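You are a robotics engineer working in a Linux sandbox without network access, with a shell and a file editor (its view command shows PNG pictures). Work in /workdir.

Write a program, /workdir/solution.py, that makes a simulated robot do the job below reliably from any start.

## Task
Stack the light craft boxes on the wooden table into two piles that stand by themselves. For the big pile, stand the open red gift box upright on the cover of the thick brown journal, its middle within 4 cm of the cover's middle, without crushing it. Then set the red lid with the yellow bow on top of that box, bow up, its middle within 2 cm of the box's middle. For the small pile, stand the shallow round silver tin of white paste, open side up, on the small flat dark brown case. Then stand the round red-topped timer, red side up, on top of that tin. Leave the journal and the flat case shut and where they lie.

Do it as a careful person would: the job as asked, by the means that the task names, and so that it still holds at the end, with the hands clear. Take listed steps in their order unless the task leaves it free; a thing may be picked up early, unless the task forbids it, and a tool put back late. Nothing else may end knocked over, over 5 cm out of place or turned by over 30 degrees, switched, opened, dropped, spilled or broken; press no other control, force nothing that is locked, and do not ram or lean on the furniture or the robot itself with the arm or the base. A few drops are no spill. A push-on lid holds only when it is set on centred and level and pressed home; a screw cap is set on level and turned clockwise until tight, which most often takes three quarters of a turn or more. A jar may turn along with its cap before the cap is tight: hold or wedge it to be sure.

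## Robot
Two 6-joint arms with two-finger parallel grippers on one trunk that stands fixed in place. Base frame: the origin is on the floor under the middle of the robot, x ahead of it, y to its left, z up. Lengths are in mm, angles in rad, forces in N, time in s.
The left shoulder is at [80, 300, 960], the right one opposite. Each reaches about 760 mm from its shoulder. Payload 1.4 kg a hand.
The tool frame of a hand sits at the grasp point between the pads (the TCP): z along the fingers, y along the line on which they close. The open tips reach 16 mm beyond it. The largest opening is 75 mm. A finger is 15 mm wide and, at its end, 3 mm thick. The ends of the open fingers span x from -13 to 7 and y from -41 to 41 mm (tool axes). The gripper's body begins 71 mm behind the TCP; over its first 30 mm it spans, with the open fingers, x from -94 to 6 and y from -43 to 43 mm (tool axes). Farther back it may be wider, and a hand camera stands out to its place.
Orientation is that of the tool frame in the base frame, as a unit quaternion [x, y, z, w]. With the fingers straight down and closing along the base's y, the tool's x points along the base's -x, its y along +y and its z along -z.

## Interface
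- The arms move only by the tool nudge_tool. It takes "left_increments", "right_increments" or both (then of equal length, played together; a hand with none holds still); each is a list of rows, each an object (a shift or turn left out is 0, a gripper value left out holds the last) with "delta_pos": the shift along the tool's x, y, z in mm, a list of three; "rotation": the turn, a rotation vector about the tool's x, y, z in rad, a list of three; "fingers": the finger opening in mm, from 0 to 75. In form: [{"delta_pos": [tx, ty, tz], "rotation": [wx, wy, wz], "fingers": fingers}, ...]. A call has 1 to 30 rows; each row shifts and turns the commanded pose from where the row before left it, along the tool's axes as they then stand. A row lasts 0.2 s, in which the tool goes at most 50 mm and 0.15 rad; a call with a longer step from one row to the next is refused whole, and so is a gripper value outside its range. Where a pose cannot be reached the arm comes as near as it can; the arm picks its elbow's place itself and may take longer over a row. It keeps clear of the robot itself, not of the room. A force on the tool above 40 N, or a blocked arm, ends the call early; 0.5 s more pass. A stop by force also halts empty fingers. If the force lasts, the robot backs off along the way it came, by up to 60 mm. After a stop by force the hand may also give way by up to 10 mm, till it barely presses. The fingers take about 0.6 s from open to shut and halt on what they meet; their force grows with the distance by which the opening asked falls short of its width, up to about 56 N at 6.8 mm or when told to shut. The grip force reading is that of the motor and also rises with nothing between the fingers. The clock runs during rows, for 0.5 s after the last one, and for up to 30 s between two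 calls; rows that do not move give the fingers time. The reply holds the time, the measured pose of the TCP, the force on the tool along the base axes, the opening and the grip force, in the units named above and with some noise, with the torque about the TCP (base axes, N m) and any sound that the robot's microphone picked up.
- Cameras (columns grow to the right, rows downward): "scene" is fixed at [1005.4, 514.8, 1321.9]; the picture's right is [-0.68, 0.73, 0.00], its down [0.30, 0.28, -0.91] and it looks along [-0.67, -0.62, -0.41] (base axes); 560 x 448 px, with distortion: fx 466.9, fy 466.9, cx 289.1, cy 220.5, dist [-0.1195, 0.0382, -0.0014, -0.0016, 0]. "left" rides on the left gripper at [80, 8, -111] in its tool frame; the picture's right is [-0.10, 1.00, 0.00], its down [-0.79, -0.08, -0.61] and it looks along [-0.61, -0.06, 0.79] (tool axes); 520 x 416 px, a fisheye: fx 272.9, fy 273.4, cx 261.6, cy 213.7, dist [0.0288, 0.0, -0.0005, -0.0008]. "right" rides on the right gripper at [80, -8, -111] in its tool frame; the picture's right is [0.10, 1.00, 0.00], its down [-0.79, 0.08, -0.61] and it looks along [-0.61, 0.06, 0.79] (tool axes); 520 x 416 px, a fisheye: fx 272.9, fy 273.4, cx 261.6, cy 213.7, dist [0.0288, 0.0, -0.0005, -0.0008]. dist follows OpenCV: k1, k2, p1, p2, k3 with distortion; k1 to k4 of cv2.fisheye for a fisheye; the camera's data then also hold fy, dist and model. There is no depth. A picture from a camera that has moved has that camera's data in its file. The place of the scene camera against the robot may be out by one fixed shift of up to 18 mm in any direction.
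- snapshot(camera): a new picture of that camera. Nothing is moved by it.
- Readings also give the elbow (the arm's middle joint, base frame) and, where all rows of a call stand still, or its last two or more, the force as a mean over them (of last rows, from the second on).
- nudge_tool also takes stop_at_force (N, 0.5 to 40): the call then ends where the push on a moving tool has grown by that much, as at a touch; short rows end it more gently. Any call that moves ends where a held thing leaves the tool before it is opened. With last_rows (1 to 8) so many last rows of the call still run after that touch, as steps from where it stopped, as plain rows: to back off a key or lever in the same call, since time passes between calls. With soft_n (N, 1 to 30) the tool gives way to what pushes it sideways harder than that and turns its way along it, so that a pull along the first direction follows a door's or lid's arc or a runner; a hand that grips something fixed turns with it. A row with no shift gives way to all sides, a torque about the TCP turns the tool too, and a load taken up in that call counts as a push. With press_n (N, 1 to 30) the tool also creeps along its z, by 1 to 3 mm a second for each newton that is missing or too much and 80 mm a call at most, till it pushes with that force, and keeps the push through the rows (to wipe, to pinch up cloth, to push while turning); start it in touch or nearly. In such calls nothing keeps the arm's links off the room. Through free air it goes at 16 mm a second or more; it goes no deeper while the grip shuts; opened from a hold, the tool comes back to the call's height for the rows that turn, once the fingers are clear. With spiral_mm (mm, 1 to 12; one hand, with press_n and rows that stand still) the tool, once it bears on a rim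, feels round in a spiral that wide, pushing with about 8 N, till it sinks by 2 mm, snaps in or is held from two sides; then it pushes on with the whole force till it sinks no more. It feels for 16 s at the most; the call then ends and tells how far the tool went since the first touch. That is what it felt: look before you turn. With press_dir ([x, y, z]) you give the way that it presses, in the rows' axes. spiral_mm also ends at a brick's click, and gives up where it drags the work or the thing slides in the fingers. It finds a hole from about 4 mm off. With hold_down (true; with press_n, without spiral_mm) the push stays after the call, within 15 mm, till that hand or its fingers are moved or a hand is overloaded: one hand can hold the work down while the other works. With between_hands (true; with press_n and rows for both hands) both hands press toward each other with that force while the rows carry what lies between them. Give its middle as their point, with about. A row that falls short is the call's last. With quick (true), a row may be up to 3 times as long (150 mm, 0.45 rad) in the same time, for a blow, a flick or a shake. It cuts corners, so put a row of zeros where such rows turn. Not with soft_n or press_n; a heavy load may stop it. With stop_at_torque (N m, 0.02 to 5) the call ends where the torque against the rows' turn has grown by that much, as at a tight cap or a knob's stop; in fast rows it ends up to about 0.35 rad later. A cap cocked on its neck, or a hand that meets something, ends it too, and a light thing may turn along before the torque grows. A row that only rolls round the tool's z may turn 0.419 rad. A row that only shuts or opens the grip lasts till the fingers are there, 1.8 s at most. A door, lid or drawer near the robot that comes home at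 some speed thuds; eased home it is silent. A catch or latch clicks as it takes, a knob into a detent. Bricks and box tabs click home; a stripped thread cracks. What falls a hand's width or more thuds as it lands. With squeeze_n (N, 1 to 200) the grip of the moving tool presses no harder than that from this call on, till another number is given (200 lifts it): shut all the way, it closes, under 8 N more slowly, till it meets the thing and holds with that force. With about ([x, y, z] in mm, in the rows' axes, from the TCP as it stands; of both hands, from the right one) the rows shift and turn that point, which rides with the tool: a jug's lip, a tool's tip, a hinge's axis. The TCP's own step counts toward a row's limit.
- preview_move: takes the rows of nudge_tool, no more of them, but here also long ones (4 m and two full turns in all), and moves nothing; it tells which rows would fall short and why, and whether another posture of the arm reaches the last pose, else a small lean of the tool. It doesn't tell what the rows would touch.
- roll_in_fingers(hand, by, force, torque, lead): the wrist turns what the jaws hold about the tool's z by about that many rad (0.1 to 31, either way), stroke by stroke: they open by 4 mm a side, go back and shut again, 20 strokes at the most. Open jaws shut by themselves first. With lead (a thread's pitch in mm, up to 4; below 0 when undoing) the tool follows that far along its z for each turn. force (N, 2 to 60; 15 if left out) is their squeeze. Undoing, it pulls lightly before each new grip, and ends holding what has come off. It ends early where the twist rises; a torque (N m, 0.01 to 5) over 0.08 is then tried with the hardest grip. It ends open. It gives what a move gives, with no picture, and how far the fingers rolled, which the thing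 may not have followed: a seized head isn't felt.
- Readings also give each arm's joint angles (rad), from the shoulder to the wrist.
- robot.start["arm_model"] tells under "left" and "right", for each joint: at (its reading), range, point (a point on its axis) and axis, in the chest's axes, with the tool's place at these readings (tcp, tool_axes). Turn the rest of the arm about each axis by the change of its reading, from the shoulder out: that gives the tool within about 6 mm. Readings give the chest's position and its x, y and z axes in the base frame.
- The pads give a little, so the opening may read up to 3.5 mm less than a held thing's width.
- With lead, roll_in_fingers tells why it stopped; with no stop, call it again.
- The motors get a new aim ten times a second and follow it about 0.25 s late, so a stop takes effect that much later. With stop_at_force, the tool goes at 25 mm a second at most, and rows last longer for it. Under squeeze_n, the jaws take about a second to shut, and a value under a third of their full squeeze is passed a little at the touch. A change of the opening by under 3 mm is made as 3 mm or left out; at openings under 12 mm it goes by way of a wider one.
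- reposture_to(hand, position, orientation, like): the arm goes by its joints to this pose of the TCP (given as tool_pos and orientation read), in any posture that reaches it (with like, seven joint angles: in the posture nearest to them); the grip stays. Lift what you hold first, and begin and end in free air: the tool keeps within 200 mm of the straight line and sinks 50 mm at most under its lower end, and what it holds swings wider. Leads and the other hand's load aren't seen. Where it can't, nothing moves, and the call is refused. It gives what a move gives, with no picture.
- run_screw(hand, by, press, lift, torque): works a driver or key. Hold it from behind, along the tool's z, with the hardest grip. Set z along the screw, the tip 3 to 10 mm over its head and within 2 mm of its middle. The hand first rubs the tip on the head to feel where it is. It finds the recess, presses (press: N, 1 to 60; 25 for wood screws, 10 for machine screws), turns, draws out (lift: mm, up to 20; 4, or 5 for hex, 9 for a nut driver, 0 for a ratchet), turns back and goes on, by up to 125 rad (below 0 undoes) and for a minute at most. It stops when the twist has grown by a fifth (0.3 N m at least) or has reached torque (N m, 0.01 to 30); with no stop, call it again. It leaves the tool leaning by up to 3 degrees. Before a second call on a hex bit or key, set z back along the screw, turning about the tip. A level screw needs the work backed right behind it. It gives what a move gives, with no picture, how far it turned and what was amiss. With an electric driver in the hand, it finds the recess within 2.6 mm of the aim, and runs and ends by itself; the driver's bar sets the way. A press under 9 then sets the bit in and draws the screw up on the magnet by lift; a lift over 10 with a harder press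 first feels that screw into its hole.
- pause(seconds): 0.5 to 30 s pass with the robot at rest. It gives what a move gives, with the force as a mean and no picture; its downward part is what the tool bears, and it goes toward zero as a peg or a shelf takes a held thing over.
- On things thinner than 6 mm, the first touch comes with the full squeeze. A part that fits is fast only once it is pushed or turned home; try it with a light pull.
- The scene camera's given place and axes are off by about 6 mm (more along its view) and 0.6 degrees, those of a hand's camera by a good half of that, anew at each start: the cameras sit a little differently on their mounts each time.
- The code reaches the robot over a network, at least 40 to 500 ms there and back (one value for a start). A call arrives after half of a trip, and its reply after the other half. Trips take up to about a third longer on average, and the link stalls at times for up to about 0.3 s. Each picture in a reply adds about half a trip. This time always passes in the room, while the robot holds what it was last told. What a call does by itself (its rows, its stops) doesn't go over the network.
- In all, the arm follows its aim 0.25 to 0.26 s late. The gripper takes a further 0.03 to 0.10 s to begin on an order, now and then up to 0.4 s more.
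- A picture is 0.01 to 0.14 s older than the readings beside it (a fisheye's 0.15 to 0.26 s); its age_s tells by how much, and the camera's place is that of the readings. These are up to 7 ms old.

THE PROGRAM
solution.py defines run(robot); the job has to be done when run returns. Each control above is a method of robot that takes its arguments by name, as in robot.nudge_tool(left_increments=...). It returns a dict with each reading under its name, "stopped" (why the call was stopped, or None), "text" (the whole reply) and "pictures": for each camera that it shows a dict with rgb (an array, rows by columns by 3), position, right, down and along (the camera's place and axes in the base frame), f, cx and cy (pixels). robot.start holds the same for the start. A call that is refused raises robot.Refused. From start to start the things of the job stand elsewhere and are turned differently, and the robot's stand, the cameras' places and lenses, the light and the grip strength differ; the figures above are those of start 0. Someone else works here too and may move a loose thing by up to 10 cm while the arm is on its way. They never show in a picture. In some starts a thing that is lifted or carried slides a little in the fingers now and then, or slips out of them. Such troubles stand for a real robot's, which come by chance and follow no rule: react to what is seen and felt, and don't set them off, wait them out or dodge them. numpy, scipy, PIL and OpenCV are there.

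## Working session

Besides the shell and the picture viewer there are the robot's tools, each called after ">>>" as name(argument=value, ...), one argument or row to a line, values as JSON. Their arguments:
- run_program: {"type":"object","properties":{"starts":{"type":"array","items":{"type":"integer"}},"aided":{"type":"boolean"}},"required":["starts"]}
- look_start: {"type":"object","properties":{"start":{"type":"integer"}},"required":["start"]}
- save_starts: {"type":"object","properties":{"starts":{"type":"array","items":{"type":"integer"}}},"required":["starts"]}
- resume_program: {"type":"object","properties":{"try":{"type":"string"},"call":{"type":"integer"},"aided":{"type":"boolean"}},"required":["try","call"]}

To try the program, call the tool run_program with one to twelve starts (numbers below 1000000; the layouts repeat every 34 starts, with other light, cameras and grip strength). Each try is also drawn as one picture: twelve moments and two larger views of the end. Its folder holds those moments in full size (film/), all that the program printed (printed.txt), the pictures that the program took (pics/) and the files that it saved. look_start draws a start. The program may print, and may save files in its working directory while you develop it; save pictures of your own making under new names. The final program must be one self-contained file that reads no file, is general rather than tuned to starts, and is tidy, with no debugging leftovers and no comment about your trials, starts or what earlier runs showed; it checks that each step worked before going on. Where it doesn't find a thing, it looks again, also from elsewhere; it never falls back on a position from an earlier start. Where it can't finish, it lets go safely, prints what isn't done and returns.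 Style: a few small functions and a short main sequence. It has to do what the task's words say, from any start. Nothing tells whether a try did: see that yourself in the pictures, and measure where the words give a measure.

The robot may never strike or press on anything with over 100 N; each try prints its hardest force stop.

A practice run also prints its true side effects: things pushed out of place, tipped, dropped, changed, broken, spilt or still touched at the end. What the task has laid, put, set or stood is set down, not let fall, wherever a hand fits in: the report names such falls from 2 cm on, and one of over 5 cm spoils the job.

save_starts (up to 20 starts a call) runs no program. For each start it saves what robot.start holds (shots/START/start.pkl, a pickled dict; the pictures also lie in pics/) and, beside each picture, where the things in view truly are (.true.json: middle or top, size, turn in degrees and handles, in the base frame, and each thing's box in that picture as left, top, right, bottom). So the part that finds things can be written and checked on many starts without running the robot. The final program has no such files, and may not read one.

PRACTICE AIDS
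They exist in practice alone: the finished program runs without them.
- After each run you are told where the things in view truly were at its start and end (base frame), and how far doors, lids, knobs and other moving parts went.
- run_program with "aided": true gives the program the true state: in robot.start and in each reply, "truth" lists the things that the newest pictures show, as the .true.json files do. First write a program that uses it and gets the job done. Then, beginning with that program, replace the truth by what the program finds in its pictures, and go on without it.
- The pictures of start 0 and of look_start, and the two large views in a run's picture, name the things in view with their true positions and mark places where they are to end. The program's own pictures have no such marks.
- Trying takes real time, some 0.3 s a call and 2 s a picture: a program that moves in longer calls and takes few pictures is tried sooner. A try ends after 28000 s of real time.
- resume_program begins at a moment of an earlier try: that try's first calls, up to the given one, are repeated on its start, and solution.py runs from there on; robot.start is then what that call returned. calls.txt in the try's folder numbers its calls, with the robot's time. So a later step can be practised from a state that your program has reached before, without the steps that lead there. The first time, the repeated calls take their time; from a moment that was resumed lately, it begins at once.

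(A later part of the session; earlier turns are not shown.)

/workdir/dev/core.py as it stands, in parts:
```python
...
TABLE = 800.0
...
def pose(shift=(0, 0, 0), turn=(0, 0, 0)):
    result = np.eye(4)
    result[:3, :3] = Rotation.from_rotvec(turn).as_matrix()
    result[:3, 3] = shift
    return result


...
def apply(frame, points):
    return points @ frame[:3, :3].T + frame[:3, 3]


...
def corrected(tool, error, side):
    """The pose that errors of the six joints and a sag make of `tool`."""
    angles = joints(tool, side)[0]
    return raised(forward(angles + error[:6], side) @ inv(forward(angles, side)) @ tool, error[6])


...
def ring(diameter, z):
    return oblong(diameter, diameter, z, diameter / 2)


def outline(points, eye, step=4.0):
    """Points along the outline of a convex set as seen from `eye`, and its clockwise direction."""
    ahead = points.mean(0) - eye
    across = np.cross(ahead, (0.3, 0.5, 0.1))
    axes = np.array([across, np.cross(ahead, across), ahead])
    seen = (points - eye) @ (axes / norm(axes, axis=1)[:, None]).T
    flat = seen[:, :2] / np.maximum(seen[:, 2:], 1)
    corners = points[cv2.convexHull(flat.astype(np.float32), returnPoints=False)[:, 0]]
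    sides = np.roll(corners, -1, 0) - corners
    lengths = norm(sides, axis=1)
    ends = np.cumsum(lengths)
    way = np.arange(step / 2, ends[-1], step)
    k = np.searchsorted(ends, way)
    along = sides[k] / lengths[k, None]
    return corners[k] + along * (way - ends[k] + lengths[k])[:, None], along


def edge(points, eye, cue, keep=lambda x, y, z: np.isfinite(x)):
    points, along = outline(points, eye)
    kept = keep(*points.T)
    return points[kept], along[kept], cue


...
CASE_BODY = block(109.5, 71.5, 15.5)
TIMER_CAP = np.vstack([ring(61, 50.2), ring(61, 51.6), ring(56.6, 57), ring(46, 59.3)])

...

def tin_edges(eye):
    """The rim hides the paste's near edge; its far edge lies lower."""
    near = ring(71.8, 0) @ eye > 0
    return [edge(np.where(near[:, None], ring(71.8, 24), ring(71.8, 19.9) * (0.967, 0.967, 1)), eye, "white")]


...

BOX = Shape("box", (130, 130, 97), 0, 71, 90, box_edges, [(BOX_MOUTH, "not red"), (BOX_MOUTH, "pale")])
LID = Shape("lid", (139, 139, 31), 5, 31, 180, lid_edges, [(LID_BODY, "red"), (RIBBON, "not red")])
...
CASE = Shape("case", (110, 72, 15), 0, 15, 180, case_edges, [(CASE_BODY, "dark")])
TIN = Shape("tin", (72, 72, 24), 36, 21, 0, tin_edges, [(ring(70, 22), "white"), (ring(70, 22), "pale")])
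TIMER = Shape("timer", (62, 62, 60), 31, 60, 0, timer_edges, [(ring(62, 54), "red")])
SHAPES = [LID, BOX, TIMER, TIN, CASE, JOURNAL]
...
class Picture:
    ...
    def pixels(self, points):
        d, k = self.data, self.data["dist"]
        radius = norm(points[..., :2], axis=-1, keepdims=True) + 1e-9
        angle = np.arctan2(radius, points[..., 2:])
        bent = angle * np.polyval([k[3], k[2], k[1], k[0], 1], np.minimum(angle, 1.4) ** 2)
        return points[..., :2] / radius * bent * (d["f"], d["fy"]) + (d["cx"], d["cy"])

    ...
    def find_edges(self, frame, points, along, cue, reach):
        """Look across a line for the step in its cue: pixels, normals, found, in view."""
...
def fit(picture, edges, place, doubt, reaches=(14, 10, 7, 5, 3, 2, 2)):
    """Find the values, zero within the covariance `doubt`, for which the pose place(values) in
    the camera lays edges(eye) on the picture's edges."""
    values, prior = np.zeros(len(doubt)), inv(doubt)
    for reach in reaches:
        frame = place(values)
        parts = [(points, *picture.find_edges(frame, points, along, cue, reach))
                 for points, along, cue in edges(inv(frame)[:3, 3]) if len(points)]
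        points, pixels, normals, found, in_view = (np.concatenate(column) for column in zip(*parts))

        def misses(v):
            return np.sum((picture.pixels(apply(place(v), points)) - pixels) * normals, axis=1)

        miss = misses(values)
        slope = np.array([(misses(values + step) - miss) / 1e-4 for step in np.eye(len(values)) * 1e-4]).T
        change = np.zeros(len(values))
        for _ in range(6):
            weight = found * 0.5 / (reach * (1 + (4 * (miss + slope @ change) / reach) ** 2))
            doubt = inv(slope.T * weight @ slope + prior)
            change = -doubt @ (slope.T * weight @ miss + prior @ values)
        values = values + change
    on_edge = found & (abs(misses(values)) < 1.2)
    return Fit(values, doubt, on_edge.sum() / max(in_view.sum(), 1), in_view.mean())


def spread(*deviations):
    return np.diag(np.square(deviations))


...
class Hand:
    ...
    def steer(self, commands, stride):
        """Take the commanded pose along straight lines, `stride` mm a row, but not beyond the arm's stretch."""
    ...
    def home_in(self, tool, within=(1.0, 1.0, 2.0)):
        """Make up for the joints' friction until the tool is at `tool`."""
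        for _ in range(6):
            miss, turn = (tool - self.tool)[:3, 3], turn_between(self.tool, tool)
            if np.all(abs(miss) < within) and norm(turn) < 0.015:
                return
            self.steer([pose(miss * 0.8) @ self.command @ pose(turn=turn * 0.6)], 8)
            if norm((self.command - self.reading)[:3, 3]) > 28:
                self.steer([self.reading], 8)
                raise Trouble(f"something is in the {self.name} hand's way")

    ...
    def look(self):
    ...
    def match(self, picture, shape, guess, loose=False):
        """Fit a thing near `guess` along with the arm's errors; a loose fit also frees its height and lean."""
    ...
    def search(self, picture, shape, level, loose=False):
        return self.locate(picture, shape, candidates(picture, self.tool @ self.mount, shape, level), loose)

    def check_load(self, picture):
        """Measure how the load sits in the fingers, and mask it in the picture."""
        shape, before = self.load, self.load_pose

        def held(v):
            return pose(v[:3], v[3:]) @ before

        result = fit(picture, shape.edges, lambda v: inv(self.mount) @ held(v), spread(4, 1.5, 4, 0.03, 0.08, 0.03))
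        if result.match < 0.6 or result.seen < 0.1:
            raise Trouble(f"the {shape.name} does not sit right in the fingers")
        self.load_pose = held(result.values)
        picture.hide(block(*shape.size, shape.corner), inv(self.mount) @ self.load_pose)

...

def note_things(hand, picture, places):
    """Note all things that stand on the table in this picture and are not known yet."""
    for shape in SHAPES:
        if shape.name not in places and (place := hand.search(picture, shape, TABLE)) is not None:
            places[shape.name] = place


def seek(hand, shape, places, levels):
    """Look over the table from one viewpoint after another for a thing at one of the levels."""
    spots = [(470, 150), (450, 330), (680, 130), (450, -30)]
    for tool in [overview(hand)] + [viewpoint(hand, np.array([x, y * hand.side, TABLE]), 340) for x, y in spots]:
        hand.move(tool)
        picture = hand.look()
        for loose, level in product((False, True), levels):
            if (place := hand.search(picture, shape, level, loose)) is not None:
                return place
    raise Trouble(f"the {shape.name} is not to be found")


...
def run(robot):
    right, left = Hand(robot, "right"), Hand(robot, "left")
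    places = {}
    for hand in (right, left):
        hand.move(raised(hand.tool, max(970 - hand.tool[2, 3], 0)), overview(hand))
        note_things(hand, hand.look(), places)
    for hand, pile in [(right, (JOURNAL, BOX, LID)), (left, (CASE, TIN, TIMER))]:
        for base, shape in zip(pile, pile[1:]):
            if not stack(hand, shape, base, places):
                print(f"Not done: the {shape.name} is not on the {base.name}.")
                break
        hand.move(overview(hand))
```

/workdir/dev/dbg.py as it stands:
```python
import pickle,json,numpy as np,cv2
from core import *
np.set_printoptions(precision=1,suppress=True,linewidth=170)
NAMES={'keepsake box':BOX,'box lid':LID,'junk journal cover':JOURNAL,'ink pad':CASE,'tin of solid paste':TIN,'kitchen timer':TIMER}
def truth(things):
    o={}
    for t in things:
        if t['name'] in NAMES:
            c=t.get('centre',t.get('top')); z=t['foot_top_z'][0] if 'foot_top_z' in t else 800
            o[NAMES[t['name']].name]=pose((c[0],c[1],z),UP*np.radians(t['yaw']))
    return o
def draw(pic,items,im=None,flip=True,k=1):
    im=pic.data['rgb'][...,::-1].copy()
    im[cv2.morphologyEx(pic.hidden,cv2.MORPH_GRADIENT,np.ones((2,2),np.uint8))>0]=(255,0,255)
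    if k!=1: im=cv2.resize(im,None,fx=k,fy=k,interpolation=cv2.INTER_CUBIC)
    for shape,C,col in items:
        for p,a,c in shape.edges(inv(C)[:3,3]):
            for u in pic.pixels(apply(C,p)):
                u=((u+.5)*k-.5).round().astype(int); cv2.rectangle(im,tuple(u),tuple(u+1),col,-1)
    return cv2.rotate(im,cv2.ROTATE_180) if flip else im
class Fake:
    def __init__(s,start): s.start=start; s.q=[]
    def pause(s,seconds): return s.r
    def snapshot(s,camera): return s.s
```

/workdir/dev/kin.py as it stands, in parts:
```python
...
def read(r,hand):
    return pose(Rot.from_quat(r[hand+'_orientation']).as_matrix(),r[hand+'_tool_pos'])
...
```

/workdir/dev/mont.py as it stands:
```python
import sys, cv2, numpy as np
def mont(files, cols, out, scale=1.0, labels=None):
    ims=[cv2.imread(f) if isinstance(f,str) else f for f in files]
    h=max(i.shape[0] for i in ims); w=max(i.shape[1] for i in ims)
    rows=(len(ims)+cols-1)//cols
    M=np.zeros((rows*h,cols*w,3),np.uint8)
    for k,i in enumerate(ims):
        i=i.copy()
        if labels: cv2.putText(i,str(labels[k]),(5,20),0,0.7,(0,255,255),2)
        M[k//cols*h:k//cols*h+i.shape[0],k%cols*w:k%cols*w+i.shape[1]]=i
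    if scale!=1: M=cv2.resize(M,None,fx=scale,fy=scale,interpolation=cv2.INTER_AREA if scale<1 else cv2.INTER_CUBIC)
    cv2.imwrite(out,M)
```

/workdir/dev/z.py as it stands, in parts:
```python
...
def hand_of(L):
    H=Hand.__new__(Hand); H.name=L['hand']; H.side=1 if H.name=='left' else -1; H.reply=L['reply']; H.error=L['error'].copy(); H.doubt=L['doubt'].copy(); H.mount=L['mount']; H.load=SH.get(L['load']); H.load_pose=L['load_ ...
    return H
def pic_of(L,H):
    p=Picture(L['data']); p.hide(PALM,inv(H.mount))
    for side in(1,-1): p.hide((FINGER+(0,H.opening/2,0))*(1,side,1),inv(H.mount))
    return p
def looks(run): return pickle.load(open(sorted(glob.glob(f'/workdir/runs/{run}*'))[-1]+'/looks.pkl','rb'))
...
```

View /workdir/dev/m.png

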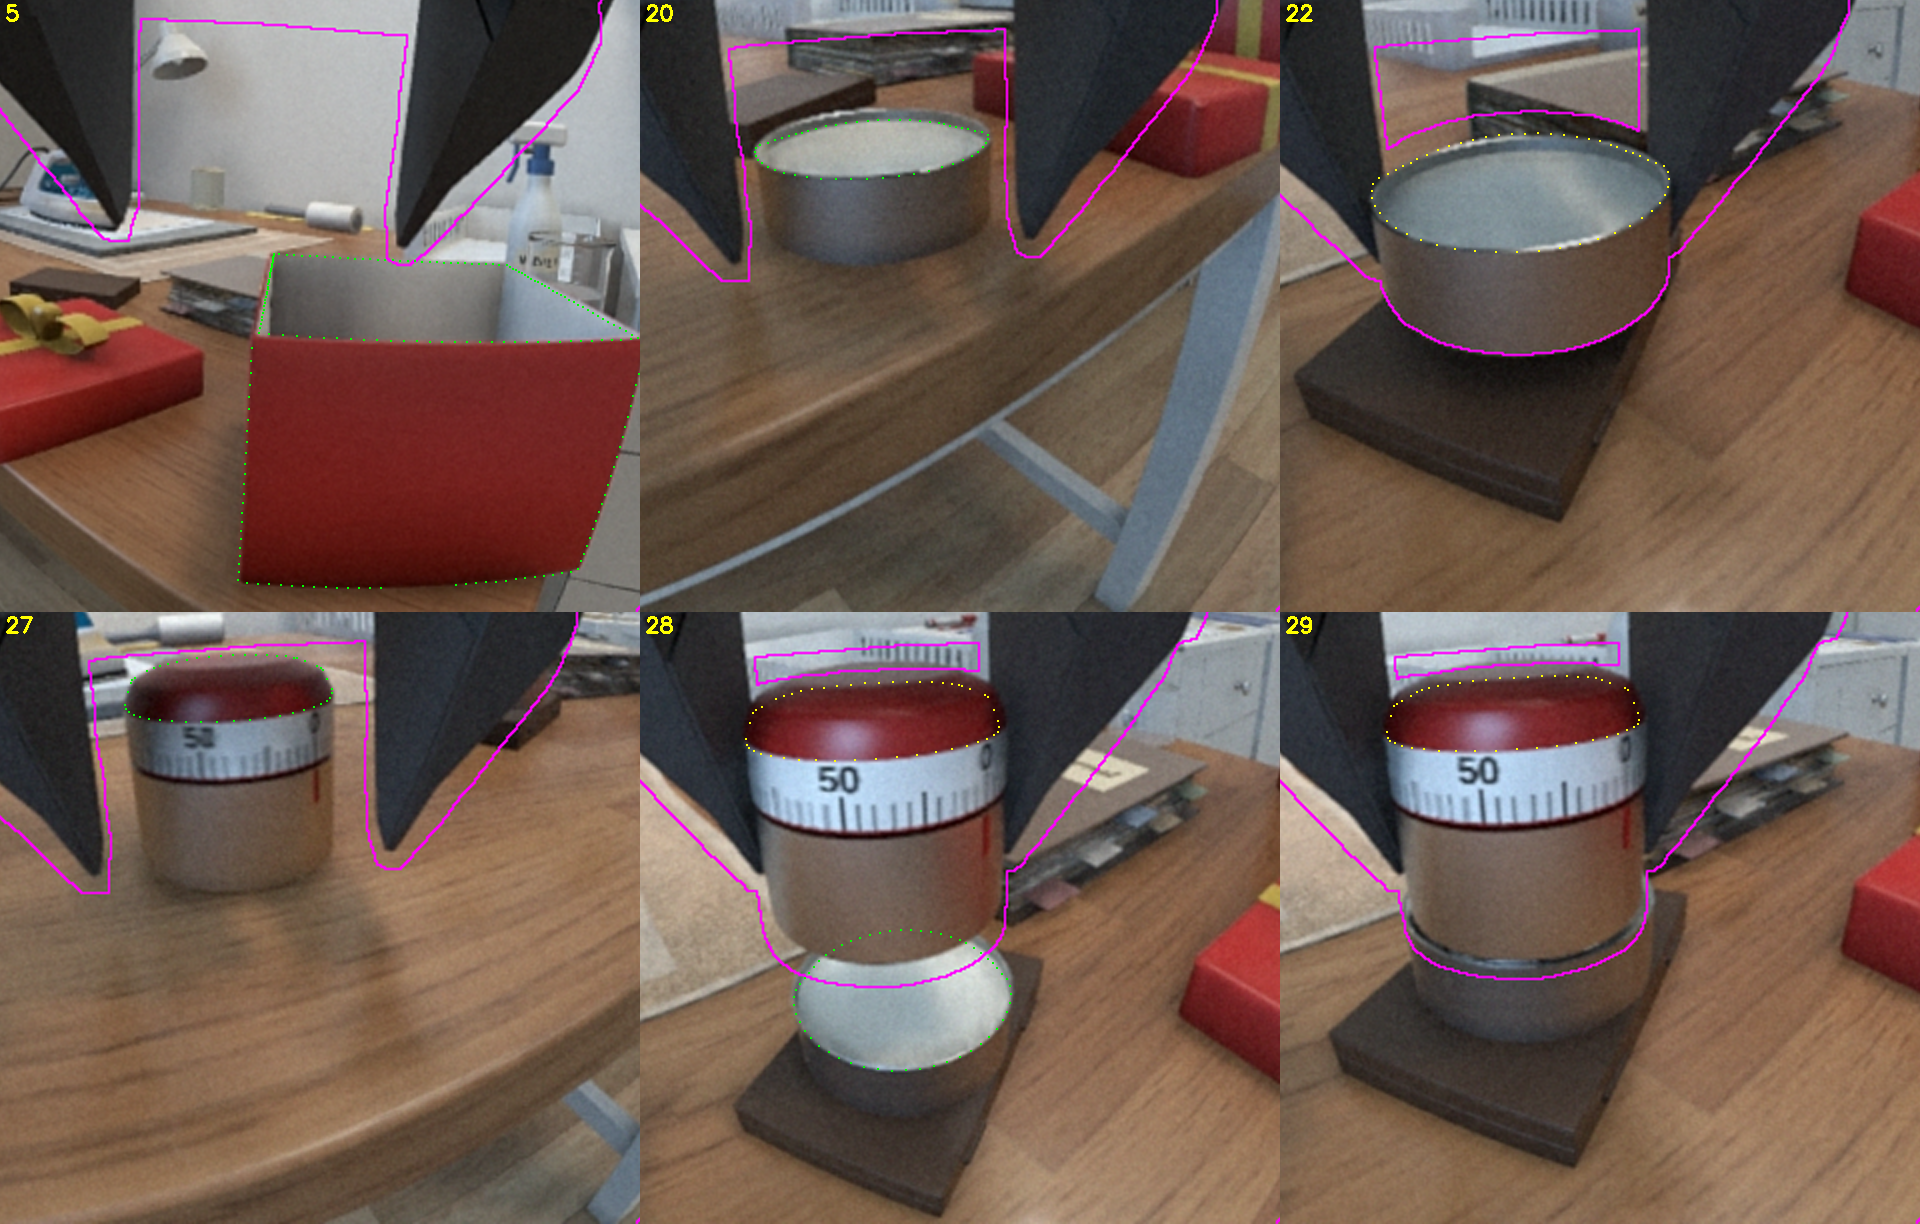

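```bash
cd /workdir/dev; python - <<'E'
s=open('core.py').read()
old=s[s.index("    corners = points[cv2.convexHull"):s.index("def edge(")]
new='''    hull = cv2.convexHull(flat.astype(np.float32), returnPoints=False)[:, 0]
    corners, sights = points[hull], seen[hull] / norm(seen[hull], axis=1)[:, None]
    sides = np.roll(corners, -1, 0) - corners
    lengths = norm(np.roll(sights, -1, 0) - sights, axis=1) * norm(ahead) + 1e-9
    ends = np.cumsum(lengths)
    way = np.arange(step / 2, ends[-1], step)
    k = np.searchsorted(ends, way)
    share = 1 - (ends[k] - way) / lengths[k]
    return corners[k] + sides[k] * share[:, None], sides[k] / norm(sides[k], axis=1)[:, None]


'''
s=s.replace(old,new)
s=s.replace("def outline(points, eye, step=4.0):","def outline(points, eye, step=3.0):")
s=s.replace('''    on_edge = found & (abs(misses(values)) < 1.2)
''','''    pixels_per_mm = picture.data["f"] / norm(apply(frame, points), axis=1)
    on_edge = found & (abs(misses(values)) < np.maximum(1.2, 0.9 * pixels_per_mm))
''')
old=s[s.index("def tin_edges"):s.index("BOX = Shape")]
new='''def near_side(eye):
    return lambda x, y, z: x * eye[0] + y * eye[1] > 0


def tin_edges(eye):
    """The rim hides the paste's near edge. Its far edge lies lower, and in shadow under the hand."""
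    paste = np.where(near_side(eye)(*TIN_RIM.T)[:, None], TIN_RIM, TIN_RIM * (0.967, 0.967, 0.83))
    return [edge(paste, eye, "white", near_side(eye) if norm(eye) < 160 else None)]


def timer_edges(eye):
    """Seen from low down, the cap's top mirrors the room."""
    cap = edge(TIMER_CAP, eye, "red", (lambda x, y, z: z < 51) if eye[2] - 60 < 0.25 * norm(eye) else None)
    return [cap, edge(TIMER_BAND, eye, "white", near_side(eye))]


'''
s=s.replace(old,new)
s=s.replace('''def edge(points, eye, cue, keep=lambda x, y, z: np.isfinite(x)):
    points, along = outline(points, eye)
    kept = keep(*points.T)
''','''def edge(points, eye, cue, keep=None):
    """The outline of a convex set, or that part of it for which keep(x, y, z) holds."""
    points, along = outline(points, eye)
    kept = keep(*points.T) if keep else slice(None)
''')
s=s.replace("TIMER_CAP = np.vstack","TIN_RIM, TIMER_BAND = ring(71.8, 24), ring(61, 35.5)\nTIMER_CAP = np.vstack")
s=s.replace("spread(4, 1.5, 4, 0.03, 0.08, 0.03)","spread(3, 1, 3, 0.02, 0.04, 0.02)")
s=s.replace('''            if np.all(abs(miss) < within) and norm(turn) < 0.015:
                return
            self.steer([pose(miss * 0.8) @''','''            if np.all(abs(miss) < within) and norm(turn) < 0.015:
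                return
            miss[2] *= abs(miss[2]) > within[2] / 2
            self.steer([pose(miss * 0.8) @''')
old=s[s.index("def note_things"):s.index("def seek")]
new='''def note_things(hand, pile, places):
    """From the overview, note where the things of a pile stand, and any others that are not known yet."""
    picture = hand.look()
    for shape in SHAPES:
        if (shape in pile or shape.name not in places) and (place := hand.search(picture, shape, TABLE)) is not None:
            places[shape.name] = place


'''
s=s.replace(old,new)
s=s.replace('''        note_things(hand, hand.look(), places)
''','')
s=s.replace('''(left, (CASE, TIN, TIMER))]:
''','''(left, (CASE, TIN, TIMER))]:
        note_things(hand, pile, places)
''')
open('core.py','w').write(s)
E
cat > t5.py <<'E'
from z import *
import core
A=looks('013')
for z in (34,35,35.5,36,36.5,37,38):
  for d in(61,62):
    core.TIMER_BAND=ring(d,z); o=''
    for n in(25,26,27,30):
        L=A[n-1]; H=hand_of(A[n]) if n<30 else hand_of(L); H.reply=L['reply']; H.load=None; H.doubt=H.doubt; p=pic_of(L,H); g=L['fits'][-1][3]
        T,r=H.match(p,TIMER,g); 
        C=inv(corrected(H.reading,H.error+r.values[6:],H.side)@H.mount)@T
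        pts,al,cue=timer_edges(inv(C)[:3,3])[1]; px,nm,f,v=p.find_edges(C,pts,al,cue,3); m=np.sum((p.pixels(apply(C,pts))-px)*nm,1)[f]
        o+=' | %.2f %+.2f %.2f x%.1f'%(r.match,m.mean(),m.std(),T[0,3])
    print(z,d,o)
E
python t5.py; python z.py 013 5,20,22,27,28,29 2 130,110,450,416 3
```

```text
34 61  | 0.94 -0.33 0.70 x480.3 | 0.84 +0.51 1.15 x485.2 | 0.91 +0.30 0.31 x489.7 | 0.97 +0.41 0.61 x579.6
34 62  | 0.99 -0.06 0.68 x480.5 | 0.81 +1.04 1.07 x485.5 | 0.78 +0.17 0.19 x489.9 | 0.88 +0.75 0.60 x580.0
35 61  | 0.92 -0.59 0.65 x480.0 | 0.94 -0.31 0.84 x485.2 | 0.95 +0.14 0.18 x486.6 | 0.97 -0.06 0.41 x579.2
35 62  | 0.95 -0.31 0.63 x480.3 | 0.99 +0.21 0.68 x485.3 | 0.91 +0.15 0.11 x487.8 | 0.97 +0.23 0.33 x579.7
35.5 61  | 0.92 -0.68 0.63 x479.7 | 0.96 -0.48 0.69 x484.8 | 0.93 +0.07 0.14 x484.2 | 0.97 -0.21 0.35 x578.7
35.5 62  | 0.94 -0.41 0.59 x480.1 | 0.97 -0.09 0.55 x485.2 | 0.91 +0.09 0.12 x485.5 | 0.97 +0.04 0.25 x579.4
36 61  | 0.92 -0.75 0.62 x479.4 | 0.97 -0.59 0.59 x484.2 | 0.91 -0.01 0.17 x481.4 | 0.97 -0.35 0.34 x578.0
36 62  | 0.94 -0.53 0.58 x479.9 | 0.99 -0.27 0.48 x484.7 | 0.91 +0.02 0.20 x482.7 | 0.97 -0.08 0.21 x578.8
36.5 61  | 0.92 -0.82 0.58 x478.9 | 0.97 -0.61 0.54 x483.4 | 0.91 -0.25 0.21 x479.2 | 0.97 -0.45 0.36 x577.3
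36.5 62  | 0.94 -0.62 0.58 x479.6 | 1.00 -0.38 0.40 x484.1 | 0.91 -0.11 0.39 x480.3 | 0.97 -0.21 0.23 x578.1
37 61  | 0.92 -0.87 0.58 x478.5 | 0.91 -0.51 0.45 x482.3 | 0.91 -0.71 0.33 x478.1 | 0.96 -0.59 0.42 x576.9
37 62  | 0.94 -0.67 0.58 x479.1 | 0.99 -0.35 0.32 x483.4 | 0.89 -0.57 0.34 x478.6 | 0.99 -0.35 0.26 x577.8
38 61  | 0.88 -1.21 0.59 x478.5 | 0.71 -0.36 0.40 x480.4 | 0.48 -3.50 0.24 x481.5 | 0.79 -1.28 0.55 x577.1
38 62  | 0.93 -0.77 0.59 x478.2 | 0.77 -0.25 0.31 x481.5 | 0.46 -0.06 0.40 x477.8 | 0.88 -0.86 0.50 x577.2
5 box 0.82/0.98 [ 464.3 -332.3  800. ]
20 tin 0.88/1.00 [442.1  50.  800. ]
27 timer 0.93/1.00 [484.6 230.9 800. ]
28 tin 0.90/0.66 [578.6  29.4 815.1]
```

```bash
cd /workdir/dev; sed -i 's/ring(61, 35.5)/ring(62, 35.7)/; s/(lambda x, y, z: z < 51)/(lambda x, y, z: z < 57)/' core.py
```

```text
(no output)
```

>>> run_program(
  starts=[8],
  aided=true,
)

```text
start 8: the program ran to its end; ended at 288 s after 212 calls; force stops 0; side effects: none; picture: runs/014_start8/film.png
truly, at the start (base frame, mm): keepsake box middle [442.0, -335.0, 848.0], turned -65.0 degrees; junk journal cover top [736.0, -145.0, 837.0], turned 88.0 degrees; box lid middle [473.0, -75.0, 826.0], turned 15.0 degrees; tin of solid paste middle [416.0, 69.0, 812.0], turned 168.0 degrees; ink pad middle [514.0, 97.0, 807.0], turned -89.0 degrees; kitchen timer middle [480.0, 214.0, 817.0], turned 154.0 degrees; dial middle [480.0, 214.0, 848.0], turned to 0.0 degrees (shut 0.0, open 355.0); ink pad lid middle [514.0, 97.0, 814.0], turned to -0.0 degrees (shut 0.0, open 180.0); wooden clapper middle [498.0, 630.0, 821.0], turned -90.0 degrees
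truly, at the end (base frame, mm): keepsake box middle [442.0, -335.0, 848.0], turned -65.0 degrees; junk journal cover top [736.0, -145.0, 837.0], turned 88.0 degrees; box lid middle [473.0, -75.0, 826.0], turned 15.0 degrees; tin of solid paste middle [416.0, 69.0, 812.0], turned 168.0 degrees; ink pad middle [514.0, 97.0, 807.0], turned -89.0 degrees; kitchen timer middle [480.0, 214.0, 817.0], turned 154.0 degrees; dial middle [480.0, 214.0, 848.0], turned to 0.0 degrees (shut 0.0, open 355.0); ink pad lid middle [514.0, 97.0, 814.0], turned to -0.0 degrees (shut 0.0, open 180.0)
truly, parts that move: dial turns from 0 (shut) to 355 (open) degrees: 0 at the start, 0 to 0 on the way, 0 at the end; ink pad lid turns from 0 (shut) to 180 (open) degrees: -0 at the start, -0 to -0 on the way, -0 at the end; journal cover turns from 0 (shut) to 115 (open) degrees: -0 at the start, -0 to -0 on the way, -0 at the end; trigger turns from 0 (shut) to 17 (open) degrees: -0 at the start, -0 to -0 on the way, -0 at the end; filler flap turns from 0 (shut) to 125 (open) degrees: 0 at the start, 0 to 0 on the way, 0 at the end; spray button slides from 0 (shut) to 5 (open) mm: -0 at the start, -0 to -0 on the way, -0 at the end; steam dial turns from 0 (shut) to 120 (open) degrees: 0 at the start, 0 to 0 on the way, 0 at the end; heat dial turns from 0 (shut) to 270 (open) degrees: 0 at the start, 0 to 0 on the way, 0 at the end
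Trying again: the box is no longer where it was.
Trying again: the box is no longer where it was.
Trying again: the box is no longer where it was.
Trying again: the box is no longer where it was.
Trying again: the box is no longer where it was.
Trying again: the box is no longer where it was.
Not done: the box is not on the journal.
Trying again: the case cannot be made out.
Trying again: the case cannot be made out.
Trying again: the case cannot be made out.
Trying again: the case cannot be made out.
Trying again: the case cannot be made out.
Trying again: the case cannot be made out.
Trying again: the case cannot be made out.
Not done: the tin is not on the case.
```

```bash
cd /workdir/runs; cat 014*/log.txt | cut -c1-170 | head -90
```

```text
look 1 note_things right call 4 t6 [ 298.6 -215.4 1096.9] w 75.1
     T e box [442, -335] y-65 t0 z800 | x lid [473, -75] y15 t0 z800
   lid  [479.5 -82.8 800. ] [-0.   0.  14.3] d S 0.97/1.00/0 0.77/1.00/0 0.56/1.00/0 err [-0.6 -0.2  0.   0.2  0.1  0.2]
   box  [ 436.1 -335.4  800. ] [-0.  -0.  23.7] d S 0.94/1.00/3 0.94/1.00/3 0.33/1.00/0 err [-0.2 -0.5  0.3  1.2  1.1  1.2]
   timer  [492.5 216.9 800. ] [-0.  0. -0.] d S 1.00/1.00/0 0.44/1.00/0 0.42/1.00/0 err [-0.4 -0.4  0.4  1.2  1.   1. ]
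   tin  [422.7  70.2 800. ] [ 0. -0. -0.] d S 0.92/1.00/0 0.57/1.00/0 0.38/1.00/0 err [-0.3 -0.4  0.4  1.2  1.   1.1]
   case  [521.   95.7 800. ] [ 0.   0.  88.8] d S 1.00/1.00/0 0.45/1.00/0 0.44/1.00/0 err [-0.4 -0.3  0.4  1.1  1.   0.9]
   journal  [ 733.4 -156.1  800. ] [ 0. -0. 86.] d S 0.85/1.00/0 0.85/1.00/0 0.63/0.71/0 err [-0.4 -0.4  0.4  1.1  1.   0.9]
look 2 find right call 7 t13 [ 632.6 -171.   921.1] w 75.1
     T e box [442, -335] y-65 t0 z800 | x lid [473, -75] y15 t0 z800
   journal  [ 740. -142.  800.] [-0.  -0.  86.7] d [ 6.6 14. ] 0.95/0.98/2 err [ 0.6 -0.9  0.1  1.2  0.4  1.1]
look 3 find right call 10 t17 [ 400.5 -324.9  995.8] w 75.1
     T e box [442, -335] y-65 t0 z800 | x lid [473, -75] y15 t0 z800
   box  [ 441.4 -333.7  800. ] [-0.  -0.  24.4] d [5.3 1.7] 0.99/0.96/1 err [ 0.5 -0.7  0.1  1.2  0.5  0.8]
PICK box tilt 64 heading 24 bearing -5
look 4 pick_up right call 13 t21 [ 346.7 -306.2  945.7] w 75.1
     T e box [442, -335] y-65 t0 z800 | x lid [473, -75] y15 t0 z800
   box  NONE 1 [ 448.8 -333.7  800. ] 0.66/0.73/2
PRINT Trying again: the box is no longer where it was.
look 5 find right call 19 t28 [ 401.8 -323.7  998.1] w 75.1
     T e box [442, -335] y-65 t0 z800 | x lid [473, -75] y15 t0 z800
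   box  [ 441.3 -331.6  800. ] [-0.  -0.  24.6] d [-0.2  2.1] 0.99/0.98/0 err [ 0.5 -0.6  0.2  1.3  0.5  0.9]
PICK box tilt 64 heading 25 bearing -5
look 6 pick_up right call 22 t33 [ 346.8 -304.   946.1] w 75.1
     T e box [442, -335] y-65 t0 z800 | x lid [473, -75] y15 t0 z800
   box  NONE 1 [ 448.2 -333.1  800. ] 0.66/0.72/2
PRINT Trying again: the box is no longer where it was.
look 7 find right call 28 t40 [ 402.  -322.1  998.6] w 75.1
     T e box [442, -335] y-65 t0 z800 | x lid [473, -75] y15 t0 z800
   box  [ 441.3 -331.4  800. ] [-0.1 -0.  24.6] d [0.  0.3] 0.98/0.99/0 err [ 0.5 -0.7  0.2  1.3  0.5  0.9]
PICK box tilt 64 heading 25 bearing -5
look 8 pick_up right call 31 t44 [ 346.7 -304.6  946.7] w 75.1
     T e box [442, -335] y-65 t0 z800 | x lid [473, -75] y15 t0 z800
   box  NONE 1 [ 448.6 -333.6  800. ] 0.66/0.73/2
PRINT Trying again: the box is no longer where it was.
look 9 find right call 37 t51 [ 401.2 -322.5  998.5] w 75.1
     T e box [442, -335] y-65 t0 z800 | x lid [473, -75] y15 t0 z800
   box  [ 441.3 -331.3  800. ] [-0.1 -0.  24.6] d [-0.1  0.1] 0.99/0.98/0 err [ 0.5 -0.7  0.1  1.3  0.5  0.9]
PICK box tilt 64 heading 25 bearing -5
look 10 pick_up right call 40 t55 [ 346.9 -303.9  945.9] w 75.1
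     T e box [442, -335] y-65 t0 z800 | x lid [473, -75] y15 t0 z800
   box  NONE 1 [ 448.1 -333.1  800. ] 0.66/0.72/2
PRINT Trying again: the box is no longer where it was.
look 11 find right call 46 t62 [ 400.6 -320.8  998.1] w 75.1
     T e box [442, -335] y-65 t0 z800 | x lid [473, -75] y15 t0 z800
   box  [ 441.  -331.4  800. ] [-0.1 -0.  24.6] d [-0.3 -0.1] 0.98/0.97/0 err [ 0.5 -0.6  0.2  1.3  0.5  1. ]
PICK box tilt 64 heading 25 bearing -5
look 12 pick_up right call 49 t66 [ 346.8 -303.9  946.6] w 75.1
     T e box [442, -335] y-65 t0 z800 | x lid [473, -75] y15 t0 z800
   box  NONE 1 [ 448.2 -332.9  800. ] 0.66/0.72/2
PRINT Trying again: the box is no longer where it was.
look 13 find right call 55 t74 [ 400.5 -320.2  998.8] w 75.1
     T e box [442, -335] y-65 t0 z800 | x lid [473, -75] y15 t0 z800
   box  [ 441.  -330.7  800. ] [-0.1 -0.  24.5] d [0.1 0.7] 0.99/0.99/0 err [ 0.5 -0.6  0.2  1.5  0.5  1. ]
PICK box tilt 64 heading 25 bearing -5
look 14 pick_up right call 58 t78 [ 346.4 -302.4  946.5] w 75.1
     T e box [442, -335] y-65 t0 z800 | x lid [473, -75] y15 t0 z800
   box  NONE 1 [ 447.6 -331.8  800. ] 0.67/0.72/2
PRINT Trying again: the box is no longer where it was.
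look 15 find right call 64 t85 [ 400.6 -321.5  998.3] w 75.1
     T e box [442, -335] y-65 t0 z800 | x lid [473, -75] y15 t0 z800
   box  [ 440.9 -331.   800. ] [-0.1 -0.  24.5] d [-0.1 -0.3] 1.00/0.98/0 err [ 0.5 -0.6  0.2  1.4  0.5  1. ]
PRINT Not done: the box is not on the journal.
look 16 note_things left call 67 t88 [ 297.9  213.7 1099.1] w 75.1
     T paste [416, 69] y168 t0 z800 | timer [480, 214] y154 t0 z800
   timer  [474.9 222.1 800. ] [ 0.  0. -0.] d S 1.00/1.00/1 0.41/1.00/0 0.34/1.00/0 err [-1.6 -0.9  0.2  0.  -0.1  1. ]
   tin  [408.7  76.1 800. ] [0. 0. 0.] d S 0.95/1.00/0 0.52/1.00/0 0.51/1.00/0 err [-1.7 -1.   0.3 -0.2 -0.2  1.1]
   case  [505.  105.3 800. ] [ 0.   0.  89.5] d S 1.00/1.00/0 0.63/1.00/0 0.47/1.00/0 err [-1.9 -0.9  0.2 -0.1 -0.   0.7]
look 17 find left call 70 t93 [467.6 111.3 945.8] w 75.1
     T paste [416, 69] y168 t0 z800 | timer [480, 214] y154 t0 z800
   case  NONE 1 [500.9 101.5 800. ] 0.21/1.00/0
   case  NONE 6 [432.7 -81.  800. ] 0.50/1.00/0 0.47/1.00/1 0.37/1.00/0
   case loose NONE 1 [495.3 103.6 819.1] 0.37/1.00/0
look 18 seek left call 73 t97 [ 300.3  213.7 1097.7] w 75.1
     T paste [416, 69] y168 t0 z800 | timer [480, 214] y154 t0 z800
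   case  [507.4 105.6 800. ] [ 0.   0.  89.6] d S 1.00/1.00/0 0.68/1.00/0 0.48/1.00/0 err [-2.  -0.7  0.   0.   0.1  0.1]
look 19 find left call 76 t101 [471.4 113.1 943.8] w 75.1
     T paste [416, 69] y168 t0 z800 | timer [480, 214] y154 t0 z800
   case  NONE 1 [501.2 103.  800. ] 0.22/1.00/0
   case  NONE 6 [431.8 -80.  800. ] 0.50/1.00/0 0.44/0.92/0 0.37/1.00/0
   case loose NONE 1 [495.9 103.6 817.7] 0.34/1.00/0
look 20 seek left call 79 t106 [ 300.7  211.9 1096.1] w 75.1
     T paste [416, 69] y168 t0 z800 | timer [480, 214] y154 t0 z800
   case  [507.7 106.9 800. ] [ 0.  -0.  89.5] d S 1.00/1.00/0 0.67/1.00/0 0.50/1.00/0 err [-2.1 -0.6 -0.   0.1  0.2 -0.4]
look 21 find left call 82 t110 [469.  112.3 943.7] w 75.1
     T paste [416, 69] y168 t0 z800 | timer [480, 214] y154 t0 z800
   case  NONE 1 [507.2 105.4 800. ] 0.19/1.00/0
   case  NONE 6 [432.4 -79.  800. ] 0.52/1.00/0 0.43/0.89/0 0.37/1.00/0
   case loose NONE 1 [509.1 105.4 823.1] 0.63/1.00/0
PRINT Trying again: the case cannot be made out.
```

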